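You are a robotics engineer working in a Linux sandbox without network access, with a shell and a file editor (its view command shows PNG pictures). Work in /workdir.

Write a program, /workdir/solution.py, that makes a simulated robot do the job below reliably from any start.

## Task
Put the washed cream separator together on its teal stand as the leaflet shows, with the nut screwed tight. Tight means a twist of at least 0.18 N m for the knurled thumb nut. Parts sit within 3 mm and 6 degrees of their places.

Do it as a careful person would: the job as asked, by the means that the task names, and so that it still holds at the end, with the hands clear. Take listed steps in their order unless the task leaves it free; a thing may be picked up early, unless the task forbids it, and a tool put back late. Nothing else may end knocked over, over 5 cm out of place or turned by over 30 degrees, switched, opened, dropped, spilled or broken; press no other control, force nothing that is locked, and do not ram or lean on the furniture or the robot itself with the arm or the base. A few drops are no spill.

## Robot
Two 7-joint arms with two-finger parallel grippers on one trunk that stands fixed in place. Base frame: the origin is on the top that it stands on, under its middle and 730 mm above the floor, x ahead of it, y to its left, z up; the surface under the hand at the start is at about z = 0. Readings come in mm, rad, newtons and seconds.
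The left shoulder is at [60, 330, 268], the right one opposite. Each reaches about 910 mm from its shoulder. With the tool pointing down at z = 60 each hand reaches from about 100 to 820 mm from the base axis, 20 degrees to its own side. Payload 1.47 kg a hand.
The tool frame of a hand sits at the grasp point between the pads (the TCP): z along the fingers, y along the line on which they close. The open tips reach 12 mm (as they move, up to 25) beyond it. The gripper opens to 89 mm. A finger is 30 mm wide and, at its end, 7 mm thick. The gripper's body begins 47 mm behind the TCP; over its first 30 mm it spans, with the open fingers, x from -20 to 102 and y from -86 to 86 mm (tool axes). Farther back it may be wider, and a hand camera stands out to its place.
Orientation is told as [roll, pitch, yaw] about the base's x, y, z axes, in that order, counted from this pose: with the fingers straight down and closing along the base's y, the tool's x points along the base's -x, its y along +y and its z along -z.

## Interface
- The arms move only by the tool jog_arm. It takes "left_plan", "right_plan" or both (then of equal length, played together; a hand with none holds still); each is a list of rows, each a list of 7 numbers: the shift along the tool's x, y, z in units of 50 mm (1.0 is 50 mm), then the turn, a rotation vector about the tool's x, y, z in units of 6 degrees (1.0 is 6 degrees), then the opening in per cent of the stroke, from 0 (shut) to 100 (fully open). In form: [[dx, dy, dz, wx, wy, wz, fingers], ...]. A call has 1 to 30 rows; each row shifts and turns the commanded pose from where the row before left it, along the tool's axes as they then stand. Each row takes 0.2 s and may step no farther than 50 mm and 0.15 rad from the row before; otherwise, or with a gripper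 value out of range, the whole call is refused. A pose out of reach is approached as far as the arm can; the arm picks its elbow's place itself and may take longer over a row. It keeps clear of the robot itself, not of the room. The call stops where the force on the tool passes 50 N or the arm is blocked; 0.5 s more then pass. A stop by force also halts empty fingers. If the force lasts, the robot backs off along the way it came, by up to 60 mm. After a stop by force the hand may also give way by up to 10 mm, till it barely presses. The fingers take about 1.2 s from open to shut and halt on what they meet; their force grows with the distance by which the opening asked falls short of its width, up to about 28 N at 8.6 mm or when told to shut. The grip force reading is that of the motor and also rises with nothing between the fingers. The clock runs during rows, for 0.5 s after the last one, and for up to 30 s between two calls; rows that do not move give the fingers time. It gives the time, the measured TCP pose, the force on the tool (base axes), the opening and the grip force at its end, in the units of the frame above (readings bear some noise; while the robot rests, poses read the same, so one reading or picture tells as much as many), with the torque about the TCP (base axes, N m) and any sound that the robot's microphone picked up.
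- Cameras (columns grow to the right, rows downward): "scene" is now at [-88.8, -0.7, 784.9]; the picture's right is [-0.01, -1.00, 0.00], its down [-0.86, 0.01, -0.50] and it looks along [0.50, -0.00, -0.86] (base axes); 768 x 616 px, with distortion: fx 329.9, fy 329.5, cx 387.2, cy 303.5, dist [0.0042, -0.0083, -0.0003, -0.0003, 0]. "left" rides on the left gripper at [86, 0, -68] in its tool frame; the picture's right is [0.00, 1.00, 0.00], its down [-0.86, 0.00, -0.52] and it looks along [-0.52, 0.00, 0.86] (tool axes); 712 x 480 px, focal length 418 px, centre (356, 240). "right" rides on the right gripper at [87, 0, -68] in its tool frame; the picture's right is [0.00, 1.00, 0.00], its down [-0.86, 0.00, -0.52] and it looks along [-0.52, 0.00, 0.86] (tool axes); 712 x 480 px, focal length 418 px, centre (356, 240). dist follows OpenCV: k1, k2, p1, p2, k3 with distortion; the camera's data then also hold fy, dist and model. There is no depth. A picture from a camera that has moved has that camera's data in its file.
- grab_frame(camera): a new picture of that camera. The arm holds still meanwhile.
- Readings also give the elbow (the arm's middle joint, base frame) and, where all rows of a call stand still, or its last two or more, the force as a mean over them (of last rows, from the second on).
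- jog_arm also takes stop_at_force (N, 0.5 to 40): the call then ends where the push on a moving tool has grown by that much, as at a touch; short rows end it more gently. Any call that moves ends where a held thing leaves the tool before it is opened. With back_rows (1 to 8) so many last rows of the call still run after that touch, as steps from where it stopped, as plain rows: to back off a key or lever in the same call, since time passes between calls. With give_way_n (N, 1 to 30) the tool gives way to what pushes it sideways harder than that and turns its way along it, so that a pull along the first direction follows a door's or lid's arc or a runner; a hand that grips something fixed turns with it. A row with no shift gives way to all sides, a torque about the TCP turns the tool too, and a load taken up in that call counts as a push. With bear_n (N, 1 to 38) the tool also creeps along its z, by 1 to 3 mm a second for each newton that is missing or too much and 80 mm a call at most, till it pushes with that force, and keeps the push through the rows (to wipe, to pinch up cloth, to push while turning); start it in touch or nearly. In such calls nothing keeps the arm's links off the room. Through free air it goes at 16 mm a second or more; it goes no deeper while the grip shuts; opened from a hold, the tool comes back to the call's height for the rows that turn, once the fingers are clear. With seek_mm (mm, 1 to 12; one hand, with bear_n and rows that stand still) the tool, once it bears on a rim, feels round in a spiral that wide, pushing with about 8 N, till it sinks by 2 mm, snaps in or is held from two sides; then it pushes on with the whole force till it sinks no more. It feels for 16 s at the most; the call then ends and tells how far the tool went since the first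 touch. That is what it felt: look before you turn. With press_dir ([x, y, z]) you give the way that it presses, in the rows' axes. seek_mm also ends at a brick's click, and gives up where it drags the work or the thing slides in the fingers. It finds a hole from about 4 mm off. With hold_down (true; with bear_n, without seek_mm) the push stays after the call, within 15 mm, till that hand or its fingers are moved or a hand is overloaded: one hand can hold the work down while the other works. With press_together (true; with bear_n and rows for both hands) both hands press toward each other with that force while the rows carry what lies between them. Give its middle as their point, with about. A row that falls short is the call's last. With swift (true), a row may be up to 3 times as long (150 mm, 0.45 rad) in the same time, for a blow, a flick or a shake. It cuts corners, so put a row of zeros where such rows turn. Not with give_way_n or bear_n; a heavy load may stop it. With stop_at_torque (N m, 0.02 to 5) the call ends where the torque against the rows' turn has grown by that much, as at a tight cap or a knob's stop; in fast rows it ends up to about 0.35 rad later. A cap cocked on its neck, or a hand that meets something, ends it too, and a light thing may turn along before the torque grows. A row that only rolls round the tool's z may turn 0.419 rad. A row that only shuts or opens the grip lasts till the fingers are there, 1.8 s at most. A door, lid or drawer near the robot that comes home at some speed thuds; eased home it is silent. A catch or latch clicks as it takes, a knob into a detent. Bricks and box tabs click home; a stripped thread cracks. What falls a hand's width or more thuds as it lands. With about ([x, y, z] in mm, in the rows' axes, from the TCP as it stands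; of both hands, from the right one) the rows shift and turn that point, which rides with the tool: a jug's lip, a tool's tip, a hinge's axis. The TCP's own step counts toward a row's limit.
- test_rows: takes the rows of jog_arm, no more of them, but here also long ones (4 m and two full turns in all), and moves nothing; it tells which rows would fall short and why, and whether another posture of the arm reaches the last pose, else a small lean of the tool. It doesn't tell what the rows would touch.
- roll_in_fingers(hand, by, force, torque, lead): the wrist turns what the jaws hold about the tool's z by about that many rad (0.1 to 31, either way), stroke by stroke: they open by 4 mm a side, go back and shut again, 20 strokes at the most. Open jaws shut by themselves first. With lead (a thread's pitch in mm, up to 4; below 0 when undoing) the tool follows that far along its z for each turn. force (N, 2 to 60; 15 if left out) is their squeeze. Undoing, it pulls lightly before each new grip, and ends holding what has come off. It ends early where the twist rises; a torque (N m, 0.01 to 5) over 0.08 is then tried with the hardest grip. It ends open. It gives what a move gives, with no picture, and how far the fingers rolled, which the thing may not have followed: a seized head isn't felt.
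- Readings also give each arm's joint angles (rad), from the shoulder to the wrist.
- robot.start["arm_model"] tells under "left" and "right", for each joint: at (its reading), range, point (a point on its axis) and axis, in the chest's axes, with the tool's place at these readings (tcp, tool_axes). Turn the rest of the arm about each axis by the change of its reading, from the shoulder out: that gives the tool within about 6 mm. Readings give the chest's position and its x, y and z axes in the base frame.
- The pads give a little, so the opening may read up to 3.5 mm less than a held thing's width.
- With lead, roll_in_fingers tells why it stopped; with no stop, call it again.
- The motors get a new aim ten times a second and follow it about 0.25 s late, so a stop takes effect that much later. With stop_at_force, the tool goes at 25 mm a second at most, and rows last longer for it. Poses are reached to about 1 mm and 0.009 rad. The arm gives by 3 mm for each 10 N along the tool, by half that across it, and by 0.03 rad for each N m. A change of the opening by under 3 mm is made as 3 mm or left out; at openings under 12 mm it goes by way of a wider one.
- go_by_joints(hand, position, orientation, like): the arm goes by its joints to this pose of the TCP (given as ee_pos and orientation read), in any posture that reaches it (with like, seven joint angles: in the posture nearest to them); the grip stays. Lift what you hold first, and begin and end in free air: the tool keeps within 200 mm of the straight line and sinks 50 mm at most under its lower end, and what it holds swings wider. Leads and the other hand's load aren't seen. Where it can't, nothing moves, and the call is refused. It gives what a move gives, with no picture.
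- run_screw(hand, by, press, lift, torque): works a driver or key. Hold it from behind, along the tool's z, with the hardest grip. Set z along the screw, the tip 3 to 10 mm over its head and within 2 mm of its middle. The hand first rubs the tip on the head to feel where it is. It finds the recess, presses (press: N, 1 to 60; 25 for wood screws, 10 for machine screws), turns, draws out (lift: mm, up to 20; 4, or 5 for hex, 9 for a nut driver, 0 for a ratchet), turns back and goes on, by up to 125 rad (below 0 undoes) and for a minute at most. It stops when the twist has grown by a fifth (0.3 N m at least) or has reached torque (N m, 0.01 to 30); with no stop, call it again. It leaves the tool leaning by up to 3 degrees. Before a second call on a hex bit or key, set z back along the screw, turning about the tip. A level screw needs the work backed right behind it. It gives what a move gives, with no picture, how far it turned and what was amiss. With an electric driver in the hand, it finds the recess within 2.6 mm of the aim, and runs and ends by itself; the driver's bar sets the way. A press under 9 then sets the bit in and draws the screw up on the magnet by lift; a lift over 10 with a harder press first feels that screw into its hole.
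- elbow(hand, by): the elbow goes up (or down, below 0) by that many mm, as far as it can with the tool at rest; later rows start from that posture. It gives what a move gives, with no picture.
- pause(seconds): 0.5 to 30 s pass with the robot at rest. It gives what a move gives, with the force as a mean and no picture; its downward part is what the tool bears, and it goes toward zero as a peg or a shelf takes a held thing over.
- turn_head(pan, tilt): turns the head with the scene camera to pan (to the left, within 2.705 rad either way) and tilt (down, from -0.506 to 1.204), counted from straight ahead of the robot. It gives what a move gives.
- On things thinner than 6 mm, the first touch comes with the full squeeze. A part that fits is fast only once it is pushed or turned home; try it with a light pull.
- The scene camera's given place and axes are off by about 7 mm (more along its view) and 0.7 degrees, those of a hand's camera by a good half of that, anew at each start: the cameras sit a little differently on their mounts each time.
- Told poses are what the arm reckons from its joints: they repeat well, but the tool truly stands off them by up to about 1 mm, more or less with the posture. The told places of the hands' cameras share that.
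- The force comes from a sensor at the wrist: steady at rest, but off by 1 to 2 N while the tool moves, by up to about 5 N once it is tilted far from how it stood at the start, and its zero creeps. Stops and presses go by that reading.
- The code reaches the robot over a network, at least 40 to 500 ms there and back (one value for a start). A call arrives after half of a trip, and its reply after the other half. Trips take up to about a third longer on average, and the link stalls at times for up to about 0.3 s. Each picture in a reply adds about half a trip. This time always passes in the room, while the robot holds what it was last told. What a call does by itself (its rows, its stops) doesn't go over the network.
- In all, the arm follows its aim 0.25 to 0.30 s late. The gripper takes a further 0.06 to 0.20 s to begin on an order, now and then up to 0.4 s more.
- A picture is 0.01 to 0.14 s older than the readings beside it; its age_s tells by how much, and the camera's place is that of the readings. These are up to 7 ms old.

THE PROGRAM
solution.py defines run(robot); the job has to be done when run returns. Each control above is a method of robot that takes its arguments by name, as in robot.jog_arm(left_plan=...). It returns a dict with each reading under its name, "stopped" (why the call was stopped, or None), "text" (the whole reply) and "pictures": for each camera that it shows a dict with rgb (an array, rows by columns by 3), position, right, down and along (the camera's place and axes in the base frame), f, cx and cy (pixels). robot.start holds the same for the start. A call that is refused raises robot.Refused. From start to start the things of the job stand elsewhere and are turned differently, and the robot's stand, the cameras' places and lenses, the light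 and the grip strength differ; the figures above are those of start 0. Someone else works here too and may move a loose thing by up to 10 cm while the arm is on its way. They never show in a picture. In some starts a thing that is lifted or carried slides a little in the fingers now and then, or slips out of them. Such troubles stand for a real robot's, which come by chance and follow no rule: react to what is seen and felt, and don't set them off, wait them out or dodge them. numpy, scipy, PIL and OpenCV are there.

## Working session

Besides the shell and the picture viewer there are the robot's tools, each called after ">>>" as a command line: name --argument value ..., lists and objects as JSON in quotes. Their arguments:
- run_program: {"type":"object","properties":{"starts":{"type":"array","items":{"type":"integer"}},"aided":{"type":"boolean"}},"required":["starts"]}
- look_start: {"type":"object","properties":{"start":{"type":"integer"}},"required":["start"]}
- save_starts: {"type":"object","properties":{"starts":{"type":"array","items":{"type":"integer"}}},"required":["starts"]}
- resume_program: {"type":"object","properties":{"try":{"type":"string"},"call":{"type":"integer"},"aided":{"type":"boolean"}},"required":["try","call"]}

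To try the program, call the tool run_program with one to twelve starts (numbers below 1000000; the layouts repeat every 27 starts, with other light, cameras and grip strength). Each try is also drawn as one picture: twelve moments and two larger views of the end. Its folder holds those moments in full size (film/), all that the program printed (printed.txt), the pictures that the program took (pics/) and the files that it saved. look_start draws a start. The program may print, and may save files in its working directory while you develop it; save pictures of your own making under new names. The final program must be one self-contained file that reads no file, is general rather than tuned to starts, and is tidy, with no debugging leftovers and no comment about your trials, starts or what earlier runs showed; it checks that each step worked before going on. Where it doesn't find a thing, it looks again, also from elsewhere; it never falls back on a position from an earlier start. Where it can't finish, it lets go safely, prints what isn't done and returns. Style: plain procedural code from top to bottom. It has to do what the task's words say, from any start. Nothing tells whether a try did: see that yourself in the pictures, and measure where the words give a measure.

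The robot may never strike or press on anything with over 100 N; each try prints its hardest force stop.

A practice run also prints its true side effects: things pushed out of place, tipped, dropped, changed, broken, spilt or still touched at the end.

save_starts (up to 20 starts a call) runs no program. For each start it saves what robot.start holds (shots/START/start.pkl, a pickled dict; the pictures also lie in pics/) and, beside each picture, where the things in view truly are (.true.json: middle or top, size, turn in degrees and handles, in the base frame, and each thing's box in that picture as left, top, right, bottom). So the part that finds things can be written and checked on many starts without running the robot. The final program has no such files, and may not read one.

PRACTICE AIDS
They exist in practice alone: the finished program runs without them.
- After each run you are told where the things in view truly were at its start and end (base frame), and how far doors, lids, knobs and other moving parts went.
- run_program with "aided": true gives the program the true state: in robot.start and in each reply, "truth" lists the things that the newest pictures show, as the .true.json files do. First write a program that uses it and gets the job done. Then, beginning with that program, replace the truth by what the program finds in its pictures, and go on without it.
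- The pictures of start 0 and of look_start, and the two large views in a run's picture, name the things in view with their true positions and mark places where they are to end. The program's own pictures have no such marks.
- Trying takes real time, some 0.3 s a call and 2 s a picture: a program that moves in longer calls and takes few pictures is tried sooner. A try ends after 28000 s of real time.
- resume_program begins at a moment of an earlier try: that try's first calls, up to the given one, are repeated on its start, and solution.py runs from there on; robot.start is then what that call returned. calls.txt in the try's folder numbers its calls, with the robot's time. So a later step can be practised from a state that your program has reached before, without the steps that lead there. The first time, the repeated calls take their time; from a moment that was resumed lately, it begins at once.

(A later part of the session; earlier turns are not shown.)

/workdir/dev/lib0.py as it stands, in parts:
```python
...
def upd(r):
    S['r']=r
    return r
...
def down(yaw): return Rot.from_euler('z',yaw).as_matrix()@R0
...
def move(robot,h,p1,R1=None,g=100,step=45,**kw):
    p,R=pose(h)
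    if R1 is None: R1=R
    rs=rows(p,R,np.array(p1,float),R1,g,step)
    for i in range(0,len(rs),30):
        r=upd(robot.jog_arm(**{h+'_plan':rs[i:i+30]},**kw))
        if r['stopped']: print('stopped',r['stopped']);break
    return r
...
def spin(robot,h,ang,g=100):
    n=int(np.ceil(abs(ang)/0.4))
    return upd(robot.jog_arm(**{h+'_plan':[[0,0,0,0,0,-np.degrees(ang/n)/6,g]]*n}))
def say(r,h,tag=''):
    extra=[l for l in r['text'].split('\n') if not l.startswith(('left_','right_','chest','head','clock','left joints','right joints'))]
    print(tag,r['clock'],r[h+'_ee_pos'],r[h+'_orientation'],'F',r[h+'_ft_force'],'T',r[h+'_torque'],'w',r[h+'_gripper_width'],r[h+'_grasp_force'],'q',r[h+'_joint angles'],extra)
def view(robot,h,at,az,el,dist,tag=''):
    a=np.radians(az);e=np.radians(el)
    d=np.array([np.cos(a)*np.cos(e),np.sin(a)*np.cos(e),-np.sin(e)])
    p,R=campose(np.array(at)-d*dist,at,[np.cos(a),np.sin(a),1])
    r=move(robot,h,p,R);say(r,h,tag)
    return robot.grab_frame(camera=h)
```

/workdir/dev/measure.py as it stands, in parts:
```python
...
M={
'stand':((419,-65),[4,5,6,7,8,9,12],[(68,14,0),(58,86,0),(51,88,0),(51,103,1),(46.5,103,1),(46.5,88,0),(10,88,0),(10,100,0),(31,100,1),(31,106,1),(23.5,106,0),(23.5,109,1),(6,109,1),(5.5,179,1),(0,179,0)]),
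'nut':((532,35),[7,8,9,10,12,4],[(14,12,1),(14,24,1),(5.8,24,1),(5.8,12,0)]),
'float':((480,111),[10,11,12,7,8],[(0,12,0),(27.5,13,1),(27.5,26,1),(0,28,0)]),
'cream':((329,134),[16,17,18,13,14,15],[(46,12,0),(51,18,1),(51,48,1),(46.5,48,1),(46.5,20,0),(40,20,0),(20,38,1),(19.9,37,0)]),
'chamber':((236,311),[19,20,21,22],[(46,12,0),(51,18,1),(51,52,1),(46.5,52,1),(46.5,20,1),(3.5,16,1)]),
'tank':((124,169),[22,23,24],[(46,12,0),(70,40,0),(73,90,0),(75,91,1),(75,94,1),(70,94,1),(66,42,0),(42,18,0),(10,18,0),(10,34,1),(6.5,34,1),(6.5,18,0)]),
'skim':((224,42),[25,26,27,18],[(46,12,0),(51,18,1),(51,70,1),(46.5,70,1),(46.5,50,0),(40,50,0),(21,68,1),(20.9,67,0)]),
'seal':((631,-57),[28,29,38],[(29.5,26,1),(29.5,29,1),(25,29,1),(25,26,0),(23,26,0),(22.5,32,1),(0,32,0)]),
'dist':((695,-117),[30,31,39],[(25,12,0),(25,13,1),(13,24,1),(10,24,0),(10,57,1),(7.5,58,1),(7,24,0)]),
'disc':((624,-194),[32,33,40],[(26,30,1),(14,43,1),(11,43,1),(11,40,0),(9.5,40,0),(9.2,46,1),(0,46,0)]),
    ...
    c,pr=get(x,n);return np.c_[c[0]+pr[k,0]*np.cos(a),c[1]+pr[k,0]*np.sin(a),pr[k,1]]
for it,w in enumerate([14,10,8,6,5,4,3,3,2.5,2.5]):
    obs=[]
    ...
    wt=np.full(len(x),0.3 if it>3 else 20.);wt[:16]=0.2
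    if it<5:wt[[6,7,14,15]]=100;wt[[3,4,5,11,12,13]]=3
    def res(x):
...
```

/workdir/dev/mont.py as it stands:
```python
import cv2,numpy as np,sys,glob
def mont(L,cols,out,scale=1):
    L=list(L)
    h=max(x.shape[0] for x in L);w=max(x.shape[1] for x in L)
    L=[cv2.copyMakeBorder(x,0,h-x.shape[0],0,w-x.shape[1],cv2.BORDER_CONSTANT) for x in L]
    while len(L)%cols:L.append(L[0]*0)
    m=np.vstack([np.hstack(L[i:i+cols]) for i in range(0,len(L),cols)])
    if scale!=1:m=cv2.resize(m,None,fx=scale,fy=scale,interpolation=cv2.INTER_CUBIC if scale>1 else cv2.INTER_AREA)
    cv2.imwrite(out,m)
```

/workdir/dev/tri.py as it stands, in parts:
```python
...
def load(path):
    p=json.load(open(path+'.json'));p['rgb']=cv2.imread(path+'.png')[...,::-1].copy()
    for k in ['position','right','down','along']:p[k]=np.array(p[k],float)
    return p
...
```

View /workdir/dev/a.png

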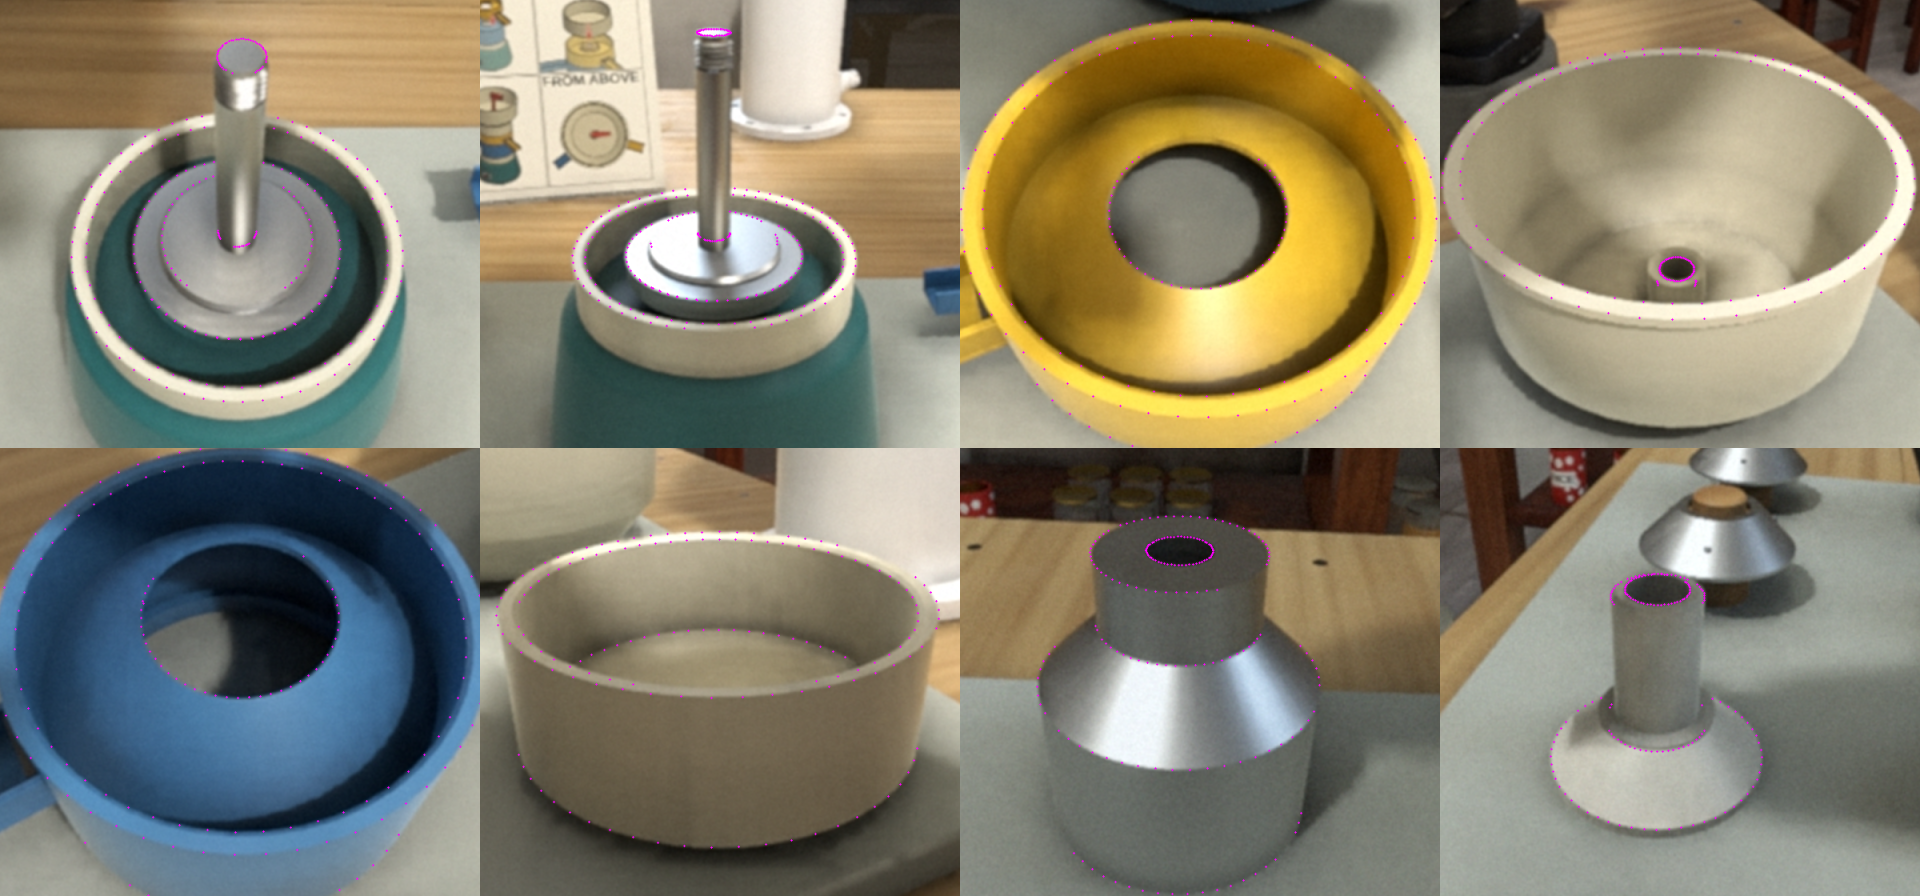

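```bash
cd /workdir/dev; sed -i "s/(10,100,0),(31,100,1),(31,106,1),(23.5,106,0),(23.5,109,1),(6,109,1)/(10,93,0),(32,93,0),(32,100,1),(23.8,100,1),(23.3,103,1),(6,103,1)/; s/(10,34,1),(6.5,34,1)/(10.5,38,1),(6.5,38,1)/; s/(5.8,24,1),(5.8,12,0)/(5.5,25,1),(5.5,12,1)/; s/if it<5:wt\[\[6,7,14,15\]\]=100;/wt[[6,7,14,15]]=1000\n    if it<5:/; s/(25,13,1),(13,24,1)/(25,15,1),(11.7,25,1)/; s/\[14,10,8,6,5,4,3,3,2.5,2.5\]/[14,10,6,4,3,3,3,3,2.5,2.5]/" measure.py; python3 measure.py | tail -13
cd ..; cat dev/lib0.py > solution.py; cat >> solution.py <<'E'
def run(robot):
    upd(robot.start);h='right'
    def tr(r,n):
        print([ (t['centre'],t['size'],t['yaw'],t['tilt'],t['foot_top_z']) for t in r['truth'] if n in t['name']])
    def pic(n):
        r=robot.grab_frame(camera=h);tr(r,n);robot.grab_frame(camera='left')
    def go(p,R=None,g=100,tag='',n=2,**kw):
        for i in range(n):
            r=move(robot,h,p,R,g,**kw);say(r,h,tag)
    def grip(g):
        r=upd(robot.jog_arm(right_plan=[[0,0,0,0,0,0,g]]*2));say(r,h,f'grip{g}')
    move(robot,'left',[380,130,230],down(0.3))
    spin(robot,'left',np.radians(240))
    view(robot,'left',(419,-65,130),260,25,260)
    move(robot,h,[550,-200,350],down(-1))
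    spin(robot,h,np.radians(-115))
    R=down(np.radians(137))
    go([630.9,-56.9,100],R,tag='above',n=3)
    for i in range(2): say(upd(robot.pause(seconds=1)),h,'pause')
    for i in range(2): grip(100)
    for i in range(6):
        say(upd(robot.jog_arm(right_plan=[[0.004 if i<3 else -.004,0,0,0,0,0,100]])),h,'small')
    grip(80)
    go([630.9,-56.9,44],R,80,'down',step=15)
    pic('seal')
    for g in [70,66,62]:
        grip(g)
    pic('seal')
    go([630.9,-56.9,100],R,62,'up',n=1,step=15)
    pic('seal')
    go([630.9,-56.9,220],R,62,'up',n=1)
    go([418.9,-65.1,220],R,62,'over')
    pic('seal')
    go([418.9,-65.1,145],R,62,'down',step=15)
    pic('seal')
    go([418.9,-65.1,120],R,62,'touch',n=1,step=2,stop_at_force=4)
    pic('seal')
    grip(75)
    pic('seal')
    go([418.9,-65.1,220],R,75,'over',n=1)
    pic('seal')
    go([695.1,-116.6,220],R,50,'over',n=1)
    go([695.1,-116.6,100],R,50,'over')
    go([695.1,-116.6,62],R,50,'down',step=15)
    grip(0)
    pic('distr')
    go([695.1,-116.6,240],R,0,'up',n=1)
    pic('distr')
    go([418.9,-65.1,240],R,0,'over')
    pic('distr')
    go([418.9,-65.1,150],R,0,'touch',n=1,step=3,stop_at_force=4)
    pic('distr')
    grip(40)
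    go([418.9,-65.1,220],R,75,'over',n=1)
    pic('distr')
    go([623.8,-193.6,220],R,75,'over',n=1)
    go([623.8,-193.6,100],R,75,'over')
    go([623.8,-193.6,43],R,75,'down',step=15)
    grip(0)
    pic('cone')
    go([623.8,-193.6,220],R,0,'up',n=1)
    pic('cone')
    go([418.9,-65.1,220],R,0,'over')
    go([418.9,-65.1,130],R,0,'touch',n=1,step=3,stop_at_force=4)
    pic('cone')
    grip(70)
    pic('cone')
    go([418.9,-65.1,220],R,70,'over',n=1)
    pic('cone')
    print(' '*3000+'.')
E
```

```text
 -0.99 -0.41  0.   -0.  ]
stand [418.8 -65. ] [(51.1, 101.8), (46.8, 100.9), (32.3, 99.7), (23.0, 98.6), (23.2, 102.5), (5.8, 102.9), (5.3, 178.7)]
nut [531.   35.9] [(14.0, 12.6), (15.3, 25.0), (4.8, 23.6), (5.3, 10.6)]
float [480.  110.5] [(27.8, 13.9), (27.7, 26.0)]
cream [330.5 133.4] [(50.9, 17.5), (51.0, 47.9), (46.8, 46.8), (20.6, 37.6)]
chamber [236.  311.1] [(51.1, 18.4), (51.0, 52.2), (46.8, 51.1), (46.8, 21.1), (3.7, 20.8)]
tank [124.1 168.7] [(74.3, 89.4), (75.0, 93.1), (69.7, 93.0), (11.1, 39.9), (6.6, 38.2)]
skim [223.8  41.2] [(50.9, 17.1), (51.0, 69.7), (46.9, 68.7), (20.7, 69.8)]
seal [630.9 -56.9] [(29.4, 25.5), (29.5, 28.6), (25.3, 28.9), (23.0, 30.3)]
dist [ 695.2 -116.6] [(25.1, 15.1), (11.7, 24.9), (9.5, 56.9), (6.6, 58.3)]
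disc [ 623.8 -193.6] [(26.1, 29.8), (13.5, 43.0), (10.0, 42.7), (9.8, 46.6)]
hood [ 752.5 -313.6] [(30.6, 11.9), (30.5, 47.9), (17.2, 61.7), (17.3, 77.1), (6.5, 77.1), (7.7, 57.2)]
brass [ 681.1 -390.4] [(25.9, 30.0), (13.6, 43.5), (13.3, 56.9), (10.1, 58.2)]
```

>>> run_program --starts '[0]' --aided true

```text
start 0: the program ran to its end; ended at 118 s after 94 calls; force stops 0; side effects: none; picture: runs/006_start0/film.png
truly, at the start (base frame, mm): separator stand middle [419.0, -65.0, 96.0], turned 137.0 degrees; rubber bowl seal middle [631.0, -57.0, 28.0], turned 137.0 degrees; milk distributor middle [695.0, -117.0, 35.0], turned 137.0 degrees; cone disc middle [760.0, -177.0, 36.0], turned 137.0 degrees; cone disc middle [824.0, -237.0, 36.0], turned 137.0 degrees; cone disc middle [559.0, -134.0, 36.0], turned 137.0 degrees; cone disc middle [624.0, -194.0, 36.0], turned 137.0 degrees; cone disc middle [688.0, -254.0, 36.0], turned 137.0 degrees; cone disc middle [488.0, -211.0, 36.0], turned 137.0 degrees; cone disc middle [552.0, -271.0, 36.0], turned 137.0 degrees; cone disc middle [617.0, -331.0, 36.0], turned 137.0 degrees; brass parting disc middle [681.0, -391.0, 44.0], turned 137.0 degrees; bowl hood middle [753.0, -314.0, 45.0], turned 137.0 degrees; skim milk pan middle [246.0, 21.0, 41.0], turned -43.0 degrees; cream pan middle [358.0, 122.0, 30.0], turned -23.0 degrees; float chamber middle [236.0, 311.0, 32.0], turned 137.0 degrees
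truly, at the end (base frame, mm): separator stand middle [419.0, -65.0, 96.0], turned 137.0 degrees; rubber bowl seal middle [631.0, -57.0, 28.0], turned 137.0 degrees; milk distributor middle [419.0, -64.0, 126.0], turned 137.0 degrees; cone disc middle [559.0, -134.0, 36.0], turned 137.0 degrees; cone disc middle [419.0, -64.0, 115.0], turned 136.0 degrees; cone disc middle [688.0, -254.0, 36.0], turned 137.0 degrees; cone disc middle [488.0, -211.0, 36.0], turned 137.0 degrees; cone disc middle [552.0, -271.0, 36.0], turned 137.0 degrees; cone disc middle [617.0, -331.0, 36.0], turned 137.0 degrees; brass parting disc middle [681.0, -391.0, 44.0], turned 137.0 degrees; bowl hood middle [753.0, -314.0, 45.0], turned 137.0 degrees; skim milk pan middle [246.0, 21.0, 41.0], turned -43.0 degrees; cream pan middle [358.0, 122.0, 30.0], turned -23.0 degrees; float chamber middle [236.0, 311.0, 32.0], turned 137.0 degrees; milk float middle [480.0, 111.0, 20.0], turned 137.0 degrees; milk tank middle [124.0, 169.0, 53.0], turned 137.0 degrees
                                                                                                                                                                                                                                                                                                                                                                                                                                                                                                                                                                                                                                                                                                                                                                                                                                                                                                                                                                                                                                                                                                                                                                                                                                                                                                                                                                                               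                                                                                                                                                                                                                                                                                                                                                                                                                                                                                                                                                                                                                                                                                                                                                                                                                                                                                                                                                                                                                                                                                                                                                                                                   .
```

```bash
cd /workdir; sed 's/ T \[[^]]*\]//; s/ q \[[^]]*\]//; s/\.0\b//g; s/, /,/g' runs/006_start0/printed.txt | sed 's/(\[[0-9]*,-[0-9]*,36\],\[52,51,14\],137,0,\[29,43\]),*//g' | cut -c1-260
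```

```text
 6.4 [440.8,58.9,230.8] [-0.002,-0.592,-1.743] F [0.6,-1.1,0.5] w 88.8 0 []
above 14.6 [629.8,-57.1,99.9] [0.007,0,2.393] F [-0.4,0.1,-0.2] w 88.8 0.2 []
above 16.3 [630.8,-56.6,99.6] [-0.007,0,2.393] F [0,-0.1,0.1] w 88.8 0 []
above 17.3 [630.7,-56.9,99.4] [0.007,0,2.393] F [0.1,0,0] w 88.8 0.1 []
pause 19.1 [630.9,-56.6,99.5] [0.005,0,2.393] F [-0.1,-0.2,0.1] w 88.8 0.1 []
pause 21 [630.9,-56.6,99.5] [0.005,0,2.393] F [-0.1,-0.1,0.1] w 88.8 0.1 []
grip100 22.1 [630.9,-56.6,99.5] [0.005,0,2.393] F [0.1,0,0.1] w 88.8 0.1 []
grip100 23.4 [630.9,-56.6,99.5] [0.005,0,2.393] F [-0.1,0,0.1] w 88.8 0.1 []
small 24.4 [630.9,-56.6,99.5] [0.005,0,2.393] F [0,-0.2,0] w 88.8 0.1 []
small 25.4 [630.9,-56.6,99.5] [0.005,0,2.393] F [0,0,0.1] w 88.8 0 []
small 26.5 [632,-57.7,99.4] [0.005,0,2.393] F [0.1,0,0] w 88.8 0.1 []
small 27.5 [632,-57.7,99.4] [0.005,0,2.393] F [0,0,0] w 88.8 0.1 []
small 28.5 [630.7,-56.4,99.3] [0.005,0,2.395] F [0,-0.1,0.1] w 88.8 0.1 []
small 29.5 [630.9,-56.7,99.4] [0.005,0,2.393] F [0.1,-0.2,0.2] w 88.8 0 []
grip80 31.1 [631,-56.7,100.3] [0.005,0,2.393] F [0.2,-0.2,0.2] w 70.9 0.1 []
down 32.8 [631.7,-57.3,43.4] [-0.003,0,2.384] F [0.2,0,0.1] w 70.9 0.2 []
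down 33.8 [630.4,-56.9,44.1] [-0.003,0,2.393] F [0.3,-0.3,-0.1] w 70.9 0 []
[([631,-57,28],[59,59,3],137,0,[26,29])]
grip70 36.1 [630.4,-57,43.9] [-0.003,0,2.393] F [0.2,-0.3,0] w 62 0.1 []
grip66 37.3 [630.5,-57,44] [-0.003,0,2.393] F [0.2,-0.4,0.1] w 58.8 0 []
grip62 38.5 [630.5,-57,44.1] [-0.003,0,2.393] F [0.2,-0.3,0.3] w 58.8 9.6 []
[([631,-57,28],[59,59,3],137,0,[26,29])]
stopped stopped in row 3 (right hand): the held thing left the tool; the commanded pose is now the measured one
up 41.2 [631.3,-57,83.2] [0.003,0.002,2.394] F [0.1,-0.5,0.1] w 54.9 0 ['stopped in row 3 (right hand): the held thing left the tool; the commanded pose is now the measured one']
[([631,-57,28],[59,59,3],137,0,[26,29])]
up 43.7 [630.2,-57,219] [0.003,0,2.394] F [-0.7,0.1,-0.6] w 54.9 0 []
over 45.8 [419.5,-64.8,220.1] [-0.004,0,2.386] F [0,0,-0.1] w 54.9 0 []
over 46.8 [418.8,-64.6,220.4] [-0.002,-0.002,2.395] F [0.1,-0.3,0.1] w 54.9 0.1 []
[([631,-57,28],[59,59,3],137,0,[26,29])]
down 49.7 [419,-66.4,144.6] [0.002,-0.002,2.395] F [0.1,-0.3,0.1] w 54.9 0.1 []
down 50.7 [418.6,-64.6,145.7] [0,-0.002,2.384] F [0,-0.1,0] w 54.9 0 []
[([631,-57,28],[59,59,3],137,0,[26,29])]
stopped stopped in row 8 (right hand): the force on the tool changed by as much as was asked; the commanded pose now lies on the row's line,as far along as the tool got
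touch 54.1 [419.2,-64.3,132.3] [0,-0.002,2.386] F [0,-0.1,0.2] w 54.9 0.1 ["stopped in row 8 (right hand): the force on the tool changed by as much as was asked; the commanded pose now lies on the row's line,as far along as the tool got"]
[([631,-57,28],[59,59,3],137,0,[26,29])]
grip75 56.6 [419.2,-64.2,132.3] [0,-0.002,2.386] F [-0.2,-0.2,0.2] w 66.8 0.1 []
[([631,-57,28],[59,59,3],137,0,[26,29])]
over 58.7 [418.7,-64.3,220.1] [-0.003,0.007,2.393] F [0.2,-0.1,0.4] w 66.8 0.1 []
[([631,-57,28],[59,59,3],137,0,[26,29])]
over 61.9 [694.6,-116.3,220.1] [0.002,-0.002,2.396] F [0,0.3,0.8] w 43.9 0.1 []
over 63.3 [695.4,-116.6,100] [0,0,2.386] F [-0.3,0.4,0.5] w 43.9 0 []
over 64.4 [695.1,-117.4,99.4] [0,0.002,2.394] F [0.1,-0.1,0.1] w 43.9 0.1 []
down 65.8 [695.3,-117.3,61.8] [0.002,0.002,2.392] F [0,-0.2,0.3] w 43.9 0 []
down 66.8 [694.9,-115.9,62.2] [0,0.002,2.394] F [0,-0.2,0.2] w 43.9 0.1 []
grip0 68.8 [694.9,-115.9,62] [0,0.002,2.388] F [0.1,0,0.1] w 18.9 27.3 []
[([696,-117,35],[50,50,46],137,0,[12,58])]
up 71.5 [695.2,-117.4,240.9] [0.002,-0.005,2.388] F [0.1,-0.1,0.3] w 18.9 28.1 []
[([696,-118,213],[50,50,46],137,0,[190,237])]
over 75.4 [419.9,-65.8,239.3] [0,-0.001,2.391] F [0.1,-0.3,-0.2] w 18.9 27.6 []
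over 77.2 [417.8,-64.9,239.1] [0,-0.001,2.389] F [0.1,-0.2,-0.1] w 18.9 27.5 []
[([418,-66,212],[50,50,46],137,0,[189,235])]
stopped stopped in row 30 (right hand): the force on the tool changed by as much as was asked; the commanded pose now lies on the row's line,as far along as the tool got
touch 85 [418.3,-64.5,152.8] [-0.002,0.002,2.396] F [0,0.4,0.7] w 18.9 28 ["stopped in row 30 (right hand): the force on the tool changed by as much as was asked; the commanded pose now lies on the row's line,as far along as the tool got"]
[([419,-65,126],[50,50,46],137,0,[103,149])]
grip40 87.5 [418.3,-64.5,152.8] [0,0.002,2.396] F [-0.1,-0.3,0.1] w 36 0 []
over 88.9 [419.4,-65.9,220.4] [-0.005,0.002,2.387] F [0,-0.4,0.5] w 66.8 0 []
[([419,-65,126],[50,50,46],137,0,[103,149])]
over 91.9 [623.5,-192.7,218.6] [0.005,-0.002,2.4] F [-0.3,-0.2,0.5] w 66.8 0.1 []
over 93.3 [624.1,-193.8,100.8] [0,0.002,2.389] F [0.2,-0.1,0.5] w 66.8 0.2 []
over 94.3 [623.2,-193.7,99.2] [0,0.002,2.389] F [0.1,-0.4,0.1] w 66.8 0.1 []
down 95.9 [623.7,-193.5,42.8] [-0.003,-0.005,2.387] F [0.3,-0.3,0.3] w 66.8 0.1 []
down 96.9 [623.9,-193.7,43.4] [0.002,0.002,2.396] F [0.1,-0.3,0.1] w 66.8 0 []
grip0 99.3 [623.9,-193.7,43.3] [0.002,0.002,2.396] F [0.1,-0.1,0.4] w 50.4 26.9 []
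[]
up 101.8 [623.5,-193.8,220.2] [0.002,0,2.389] F [0,-0.9,-0.4] w 50.4 27.4 []
[([624,-194,213],[52,51,14],137,1,[206,221]),]
over 104.7 [419.1,-65.4,220.5] [-0.002,0,2.388] F [0.4,-0.7,0.1] w 50.4 27.3 []
over 105.7 [418.8,-64.7,219.6] [0,0,2.398] F [0.2,-0.2,0.1] w 50.4 27 []
stopped stopped in row 30 (right hand): the force on the tool changed by as much as was asked; the commanded pose now lies on the row's line,as far along as the tool got
touch 112.7 [418.9,-64.1,132.6] [0,0,2.389] F [-0.7,-0.1,1.1] w 50.4 27.5 ["stopped in row 30 (right hand): the force on the tool changed by as much as was asked; the commanded pose now lies on the row's line,as far along as the tool got"]
[([419,-64,125],[52,51,14],137,1,[118,133]),]
grip70 115.3 [419,-64.2,132.6] [0,0,2.389] F [0.1,-0.4,0.2] w 62.8 0.1 []
[([419,-64,115],[52,51,14],136,0,[108,122]),]
over 117.5 [418.7,-65.2,220.3] [-0.003,-0.002,2.393] F [-0.2,-0.2,-0.1] w 62.8 0.1 []
[([419,-64,115],[52,51,14],136,0,[108,122]),]
                                                                                                                                                                                                                                                                    
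```

```bash
cd /workdir/dev; python3 -c "
from mont import *
f=sorted(glob.glob('../runs/006_start0/pics/*.png'))[3:]
print(len(f))
mont([cv2.imread(f[i])[::-1,::-1] for i in [2,11,20,22,28,30,31,34,35]],3,'a.png',.8)"
cd ..; cat dev/lib0.py > solution.py; cat >> solution.py <<'E'
def run(robot):
    upd(robot.start);h='right'
    move(robot,'left',[380,230,330],down(0.3))
    move(robot,h,[550,-200,350],down(-1))
    spin(robot,h,np.radians(-115))
    R=down(np.radians(180))
    move(robot,h,[419,-65,250],R)
    log=[]
    def st(row,tag,n=1,**kw):
        r=upd(robot.jog_arm(right_plan=[row+[100]]*n,**kw));log.append((tag,row,n,r[h+'_ee_pos'],r[h+'_orientation'],r[h+'_joint angles']))
    for ax in range(3):
        for s,n in [(0.1,25),(-0.1,25)]:
            for i in range(n):
                row=[0]*6;row[ax]=s/50;st(row,f'ax{ax} {s}')
    for i in range(12): st([0,0,(-1)**i*0.2,0,0,0],'z10')
    for i in range(12): st([0,0,(-1)**i*0.04,0,0,0],'z2x5',5)
    for i in range(16): st([0,0,0.04,0,0,0],'z2')
    for i in range(16): st([0,0,-0.04,0,0,0],'-z2',stop_at_force=5)
    for i in range(12): st([0,0,0,0,0,0.02],'rz')
    pickle.dump(log,open('motion.pkl','wb'))
E
```

```text
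37
```

View /workdir/dev/a.png

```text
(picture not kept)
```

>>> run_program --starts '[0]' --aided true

```text
start 0: the program ran to its end; ended at 241 s after 222 calls; force stops 0; side effects: none; picture: runs/007_start0/film.png
truly, at the start (base frame, mm): separator stand middle [419.0, -65.0, 96.0], turned 137.0 degrees; rubber bowl seal middle [631.0, -57.0, 28.0], turned 137.0 degrees; milk distributor middle [695.0, -117.0, 35.0], turned 137.0 degrees; cone disc middle [760.0, -177.0, 36.0], turned 137.0 degrees; cone disc middle [824.0, -237.0, 36.0], turned 137.0 degrees; cone disc middle [559.0, -134.0, 36.0], turned 137.0 degrees; cone disc middle [624.0, -194.0, 36.0], turned 137.0 degrees; cone disc middle [688.0, -254.0, 36.0], turned 137.0 degrees; cone disc middle [488.0, -211.0, 36.0], turned 137.0 degrees; cone disc middle [552.0, -271.0, 36.0], turned 137.0 degrees; cone disc middle [617.0, -331.0, 36.0], turned 137.0 degrees; brass parting disc middle [681.0, -391.0, 44.0], turned 137.0 degrees; bowl hood middle [753.0, -314.0, 45.0], turned 137.0 degrees; skim milk pan middle [246.0, 21.0, 41.0], turned -43.0 degrees; cream pan middle [358.0, 122.0, 30.0], turned -23.0 degrees; float chamber middle [236.0, 311.0, 32.0], turned 137.0 degrees
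truly, at the end (base frame, mm): separator stand middle [419.0, -65.0, 96.0], turned 137.0 degrees; rubber bowl seal middle [631.0, -57.0, 28.0], turned 137.0 degrees; milk distributor middle [695.0, -117.0, 35.0], turned 137.0 degrees; cone disc middle [760.0, -177.0, 36.0], turned 137.0 degrees; cone disc middle [824.0, -237.0, 36.0], turned 137.0 degrees; cone disc middle [559.0, -134.0, 36.0], turned 137.0 degrees; cone disc middle [624.0, -194.0, 36.0], turned 137.0 degrees; cone disc middle [688.0, -254.0, 36.0], turned 137.0 degrees; cone disc middle [488.0, -211.0, 36.0], turned 137.0 degrees; cone disc middle [552.0, -271.0, 36.0], turned 137.0 degrees; cone disc middle [617.0, -331.0, 36.0], turned 137.0 degrees; brass parting disc middle [681.0, -391.0, 44.0], turned 137.0 degrees; bowl hood middle [753.0, -314.0, 45.0], turned 137.0 degrees; skim milk pan middle [246.0, 21.0, 41.0], turned -43.0 degrees; cream pan middle [358.0, 122.0, 30.0], turned -23.0 degrees; float chamber middle [236.0, 311.0, 32.0], turned 137.0 degrees
```

```bash
cd /workdir; python3 -c "
import pickle,glob,numpy as np,itertools
L=pickle.load(open(glob.glob('runs/007*/**/motion.pkl',recursive=True)[0],'rb'))
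for k,g in itertools.groupby(L,lambda x:x[0]):
    g=list(g);print(k)
    for a in range(3):print('  ',' '.join(str(round((x[3][a]-[419,-65,250][a])*10)) for x in g))
    if k[0]!='a' or k=='ax0 0.1':
      for a in range(3):print('  r',' '.join(str(round(((x[4][a]-[0,0,np.pi][a]+1)%(2*np.pi)-1)*1000)) for x in g))
"
```

```text
ax0 0.1
   -4 -4 8 7 7 7 7 7 7 7 7 7 18 17 17 17 17 17 17 17 17 17 27 26 26
   -3 -3 -4 -3 -3 -3 -3 -3 -3 -3 -3 -3 -6 -5 -5 -5 -5 -5 -5 -5 -5 -5 -2 -1 -1
   -2 -2 -1 -2 -2 -2 -2 -2 -2 -2 -2 -2 -1 -1 -1 -1 -1 -1 -1 -1 -1 -1 -4 -3 -3
  r -2 -2 -2 -2 -2 -2 -2 -2 -2 -2 -2 -2 -2 -2 -2 -2 -2 -2 -2 -2 -2 -2 -2 -2 -2
  r 2 2 2 2 2 2 2 2 2 2 2 2 0 2 2 2 2 2 2 2 2 2 2 2 2
  r 0 0 0 0 0 0 0 0 0 0 0 0 0 0 0 0 0 0 0 0 0 0 0 0 0
ax0 -0.1
   26 26 26 26 22 16 16 16 16 16 16 16 16 16 15 6 6 6 6 6 6 6 6 6 -2
   -1 -1 -1 -1 -2 -4 -4 -4 -4 -4 -4 -4 -4 -4 -5 -3 -3 -3 -3 -3 -3 -3 -3 -3 -4
   -3 -3 -3 -3 -3 -1 -1 -1 -1 -1 -1 -1 -1 -1 -1 -4 -4 -4 -3 -4 -4 -3 -4 -4 -3
ax1 0.1
   -2 -3 -3 -3 -3 -3 -3 -2 -2 -2 -1 -2 -2 -2 -2 -2 -2 -2 -1 -2 -2 -1 -2 -2 -2
   -4 -4 -4 -4 -4 -4 -4 -15 -15 -15 -15 -15 -15 -15 -15 -15 -15 -24 -24 -24 -24 -24 -24 -24 -24
   -3 -3 -3 -3 -3 -3 -3 -2 -1 -1 -1 -1 -1 -1 -1 -1 -1 -5 -4 -4 -4 -4 -4 -4 -4
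ax1 -0.1
   -2 -1 -2 -2 -2 -1 -1 -2 -1 -2 -4 -3 -3 -3 -3 -3 -3 -3 -3 -3 -4 -3 -3 -3 -3
   -24 -24 -24 -24 -24 -24 -24 -24 -24 -24 -14 -15 -15 -15 -15 -15 -14 -15 -15 -15 -5 -5 -5 -5 -5
   -4 -4 -4 -4 -4 -4 -4 -4 -4 -4 -6 -7 -7 -7 -7 -7 -7 -7 -7 -7 -6 -6 -6 -6 -6
ax2 0.1
   -3 -3 -3 -3 -3 -3 -3 -3 -3 -3 -3 -2 -2 -2 -2 -2 -2 -2 -2 -2 -2 -2 -2 -2 -2
   -5 -5 -5 -5 -5 -5 -5 -5 -5 -5 -3 -3 -3 -3 -3 -3 -3 -3 -3 -3 -3 -5 -4 -4 -4
   -6 -6 -6 -6 -6 -6 -6 -6 -6 -6 -15 -14 -14 -14 -14 -14 -14 -14 -14 -14 -14 -27 -25 -25 -25
ax2 -0.1
   -2 -2 -2 -2 -2 0 -1 -1 -1 -1 -1 -1 -1 -1 -1 0 -1 -1 -1 -1 -1 -1 -1 -1 -1
   -4 -4 -4 -4 -4 -2 -2 -2 -2 -2 -2 -2 -2 -2 -2 -3 -3 -3 -3 -3 -3 -3 -3 -3 -3
   -25 -25 -25 -25 -25 -13 -15 -15 -15 -15 -15 -15 -15 -15 -15 -2 -3 -3 -3 -3 -3 -3 -3 -3 -3
z10
   6 3 5 2 4 1 2 0 3 -1 3 -2
   -2 -3 -1 -1 -12 -8 -6 -6 -6 -7 -8 -7
   -102 0 -105 4 -95 3 -97 2 -101 5 -100 4
  r 0 -4 0 -4 -2 -3 0 -4 0 -3 0 -2
  r 0 2 0 2 0 2 0 2 0 1 0 2
  r 1 1 1 1 0 0 0 1 0 0 1 1
z2x5
   1 -3 1 2 1 1 3 5 1 2 3 0
   -8 -3 -3 -3 -4 -3 1 -6 -2 -3 -4 -2
   -99 7 -95 6 -99 6 -100 1 -101 8 -102 1
  r -2 -2 -2 -2 -2 -2 -2 -2 -2 -3 -2 -2
  r 2 2 2 2 2 2 2 2 0 2 2 2
  r 1 1 1 1 1 1 1 1 1 1 1 1
z2
   -1 -3 -3 -1 2 4 0 2 1 2 1 1 1 1 4 2
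   -3 -4 -4 -3 1 1 -1 -2 -2 0 -1 2 2 0 -8 -8
   -24 -44 -64 -77 -98 -119 -140 -163 -179 -202 -220 -244 -254 -276 -299 -323
  r -2 -2 -2 -2 -2 -2 -2 -2 -2 -2 -2 -2 -2 -2 -2 -2
  r 0 0 0 0 2 2 0 0 0 2 0 0 0 0 2 0
  r 1 1 1 1 1 1 1 1 1 1 1 1 1 1 1 1
-z2
   3 0 0 1 1 0 -2 1 0 2 0 1 3 0 0 3
   3 2 0 1 -2 1 -3 2 0 0 1 0 -1 2 3 2
   -294 -277 -256 -234 -223 -205 -181 -158 -137 -120 -101 -81 -61 -38 -18 0
  r -2 -2 -2 -2 -2 -2 -2 -2 -2 -2 -2 -2 -2 -2 -2 -2
  r 2 2 2 2 0 2 0 2 2 2 2 2 2 2 2 2
  r 1 1 1 1 1 1 1 1 1 1 1 1 1 1 1 1
rz
   2 2 2 2 2 2 2 3 2 2 2 3
   2 2 2 2 2 2 2 2 2 2 2 2
   -3 -2 -3 -3 -3 -3 -3 -3 -3 -3 -3 -3
  r -2 -2 -2 -2 -2 -2 -2 -2 -2 -2 -2 -2
  r 2 2 2 2 2 2 2 2 2 2 2 2
  r 1 1 1 -9 -9 -9 -9 -18 -18 -18 -18 -27
```

```bash
cd /workdir
cat > dev/lib1.py <<'E'
import numpy as np, cv2, json, pickle
from scipy.spatial.transform import Rotation as Rot
R0=np.diag([-1.,1.,-1.])
S={'cmd':{},'g':{'left':100,'right':100}}
def pose(h):
    r=S['r']
    return np.array(r[h+'_ee_pos'],float), Rot.from_euler('xyz',r[h+'_orientation']).as_matrix()@R0
def init(robot):
    S['robot']=robot;S['r']=robot.start
    for h in('left','right'):S['cmd'][h]=pose(h)
def down(yaw,tilt=0): return Rot.from_euler('yz',[tilt,yaw],degrees=True).as_matrix()@R0
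def rpy(R): return Rot.from_matrix(R@R0).as_euler('xyz').tolist()
def say(h,tag=''):
    r=S['r']
    extra=[l[:230] for l in r['text'].split('\n') if not l.startswith(('left_','right_','chest','head','clock','left joints','right joints','stops so'))]
    extra=[e.replace('the force on the tool changed by as much as was asked','TOUCH').split('; the commanded')[0] for e in extra]
    print(tag,r[h+'_ee_pos'],np.degrees(r[h+'_orientation']).round(1).tolist(),'F',r[h+'_ft_force'],'w',r[h+'_gripper_width'],r[h+'_grasp_force'],*extra)
def call(name,h,**kw):
    S['r']=getattr(S['robot'],name)(**kw);S['cmd'][h]=pose(h);say(h,name)
def move(h,p1,R1=None,g=None,step=45,turn=.14,tag=None,**kw):
    p,R=S['cmd'][h];p1=np.array(p1,float)
    if R1 is None:R1=R
    if g is not None:S['g'][h]=g
    w=Rot.from_matrix(R.T@R1).as_rotvec()
    n=max(1,int(np.ceil(max(np.linalg.norm(p1-p)/step,np.linalg.norm(w)/turn))))
    rs=[[*map(float,(R@Rot.from_rotvec(w*i/n).as_matrix()).T@(p1-p)/n/50),*map(float,np.degrees(w/n)/6),S['g'][h]] for i in range(n)]
    S['cmd'][h]=(p1,R1)
    for i in range(0,n,30):
        r=S['r']=S['robot'].jog_arm(**{h+'_plan':rs[i:i+30]},**kw)
        if r['stopped']:
            q,Q=pose(h)
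            if "row's line" in r['stopped']:
                d=(p1-p)/np.linalg.norm(p1-p);S['cmd'][h]=(p+d*((q-p)@d),R1)
            else:S['cmd'][h]=(q,Q)
            break
    if tag or r['stopped'] or abs(pose(h)[0]-p1).max()>1.5:say(h,tag or f'to {p1}')
def mz(h,z,**kw):
    p=S['cmd'][h][0];move(h,[p[0],p[1],z],**kw)
def grip(h,w):
    move(h,S['cmd'][h][0],g=w/.889,tag=f'grip{w}')
def spin(h,deg):
    n=int(np.ceil(abs(deg)/23));p,R=S['cmd'][h]
    S['r']=S['robot'].jog_arm(**{h+'_plan':[[0,0,0,0,0,-deg/n/6,S['g'][h]]]*n})
    S['cmd'][h]=(p,R@Rot.from_euler('z',-deg,degrees=True).as_matrix())
def pic(h,n,both=False):
    if both:S['robot'].grab_frame(camera='left' if h=='right' else 'right')
    r=S['robot'].grab_frame(camera=h);p=pose(h)[0]
    T=sorted([t for t in r['truth'] if n in t['name']],key=lambda t:np.linalg.norm(p-t['centre']))
    print('   =',[(t['name'],t['centre'],t['yaw'],t['tilt'],t['foot_top_z']) for t in T[:1]])
E
cat dev/lib1.py > solution.py; cat >> solution.py <<'E'
def run(robot):
    init(robot);h='right'
    C=np.array([418.9,-65.1]);a=np.radians(136.95);M=np.array([[np.cos(a),-np.sin(a)],[np.sin(a),np.cos(a)]])
    move('left',[430,130,260],down(20))
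    spin('left',240)
    move('left',[450,110,230],down(260,-34))
    move(h,[550,-200,350],down(-60))
    spin(h,-118)
    for i in range(8):
        move(h,[550+i*.2,-200,350],give_way_n=20,tag='gw')
    def part(name,xy,zc,op,shut,zend,tilt=0,off=(0,0,13),rel=None):
        R=down(182,tilt);c=C+M@xy;o=R@off
        p=np.round(np.r_[c,zc]-o);o=np.r_[c,zc]-p
        move(h,[p[0],p[1],230],R,g=op/.889)
        mz(h,p[2]+40);mz(h,p[2],step=10,tag=name)
        grip(h,shut);mz(h,p[2]+25,step=5);mz(h,260,tag='up');pic(h,name)
        q=np.round(C-o[:2])
        move(h,[q[0],q[1],260]);mz(h,215+(zc-30 if name in('distr','hood') else 0)+(15 if name in('distr','hood') else 0),tag='over');pic(h,name)
        mz(h,zend-o[2],step=4,stop_at_force=4,tag='down');pic(h,name,True)
        grip(h,rel or op);mz(h,230);pic(h,name,True)
    part('seal',(-150,-150),27.3,72,55,103,tilt=30,off=(-9,0,15))
    part('distr',(-238,-150),46,40,0,134)
    for i,xy in enumerate([(-150,-45),(-150,60),(-238,-45),(-238,60),(-326,60),(-326,-45),(-326,-150),(-414,-150)]):
        part('cone',xy,29.8,66,0,108+2*i,tilt=30,off=(-6,0,12),rel=60)
    part('brass',(-414,60),52,44,0,140,off=(0,0,19))
    part('hood',(-414,-45),70,54,0,155,off=(0,0,19))
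    move(h,[500,-300,260])
    print(' '*1500+'.')
E
```

```text
(no output)
```

>>> run_program --starts '[0]' --aided true

```text
start 0: the program ran to its end; ended at 329 s after 218 calls; force stops 0; side effects: sp hood on the floor; picture: runs/008_start0/film.png
truly, at the start (base frame, mm): separator stand middle [419.0, -65.0, 96.0], turned 137.0 degrees; rubber bowl seal middle [631.0, -57.0, 28.0], turned 137.0 degrees; milk distributor middle [695.0, -117.0, 35.0], turned 137.0 degrees; cone disc middle [760.0, -177.0, 36.0], turned 137.0 degrees; cone disc middle [824.0, -237.0, 36.0], turned 137.0 degrees; cone disc middle [559.0, -134.0, 36.0], turned 137.0 degrees; cone disc middle [624.0, -194.0, 36.0], turned 137.0 degrees; cone disc middle [688.0, -254.0, 36.0], turned 137.0 degrees; cone disc middle [488.0, -211.0, 36.0], turned 137.0 degrees; cone disc middle [552.0, -271.0, 36.0], turned 137.0 degrees; cone disc middle [617.0, -331.0, 36.0], turned 137.0 degrees; brass parting disc middle [681.0, -391.0, 44.0], turned 137.0 degrees; bowl hood middle [753.0, -314.0, 45.0], turned 137.0 degrees; skim milk pan middle [246.0, 21.0, 41.0], turned -43.0 degrees; cream pan middle [358.0, 122.0, 30.0], turned -23.0 degrees; float chamber middle [236.0, 311.0, 32.0], turned 137.0 degrees
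truly, at the end (base frame, mm): separator stand middle [419.0, -65.0, 96.0], turned 137.0 degrees; rubber bowl seal middle [633.0, -59.0, 28.0], turned 138.0 degrees; milk distributor middle [419.0, -65.0, 126.0], turned 133.0 degrees; cone disc middle [419.0, -66.0, 132.0], turned 133.0 degrees; cone disc middle [419.0, -66.0, 135.0], turned 133.0 degrees; cone disc middle [419.0, -65.0, 114.0], turned 132.0 degrees; cone disc middle [419.0, -65.0, 120.0], turned 133.0 degrees; cone disc middle [419.0, -65.0, 129.0], turned 139.0 degrees; cone disc middle [419.0, -65.0, 117.0], turned 136.0 degrees; cone disc middle [419.0, -65.0, 123.0], turned 134.0 degrees; cone disc middle [420.0, -66.0, 126.0], turned 137.0 degrees; brass parting disc middle [420.0, -65.0, 146.0], turned 138.0 degrees; skim milk pan middle [246.0, 21.0, 41.0], turned -43.0 degrees; cream pan middle [358.0, 122.0, 30.0], turned -23.0 degrees; float chamber middle [236.0, 311.0, 32.0], turned 137.0 degrees; milk float middle [480.0, 111.0, 20.0], turned 137.0 degrees
 w 32.8 28.2 hardest press of base, trunk or arm so far: 45 N
over [415.5, -65.3, 245.7] [0.5, 0.5, -178.3] F [5.1, -3.8, 2.1] w 32.8 27.6 hardest press of base, trunk or arm so far: 45 N
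   = [('bowl hood', [436.0, -66.0, 206.0], 139.0, 38, [154.0, 257.0])]
down [417.1, -64.8, 247.5] [0.4, 0.9, -178.3] F [4.6, -1.6, 3.8] w 32.8 27.8 hardest press of base, trunk or arm so far: 45 N stopped in row 2 (right hand): TOUCH
   = [('bowl hood', [438.0, -65.0, 208.0], 139.0, 40, [156.0, 260.0])]
grip54 [417.3, -64.8, 247.4] [0.4, 1.1, -178.3] F [0.0, -0.7, 0.3] w 54.3 0.0 hardest press of base, trunk or arm so far: 45 N
to [419. -65. 230.] [414.1, -64.2, 228.0] [0.4, 0.1, -177.7] F [0.1, -0.4, 0.4] w 54.3 0.2 heard: thud, thud hardest press of base, trunk or arm so far: 45 N
   = [('bowl hood', [381.0, 129.0, -699.0], -93.0, 103, [-739.0, -660.0])]
to [ 500. -300.  260.] [495.5, -298.1, 258.3] [0.4, 0.1, -177.8] F [-0.1, -0.6, 0.1] w 54.3 0.1 hardest press of base, trunk or arm so far: 45 N
                                                                                                                                                                                                                                                                                                                                                                                                                                                                                                                                                                                                                                                                                                                                                                                                                                                                                                                                                                                                                                                                                                                                                                                                                                                                                                                                                                                                                                                                                                                                                            .
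```

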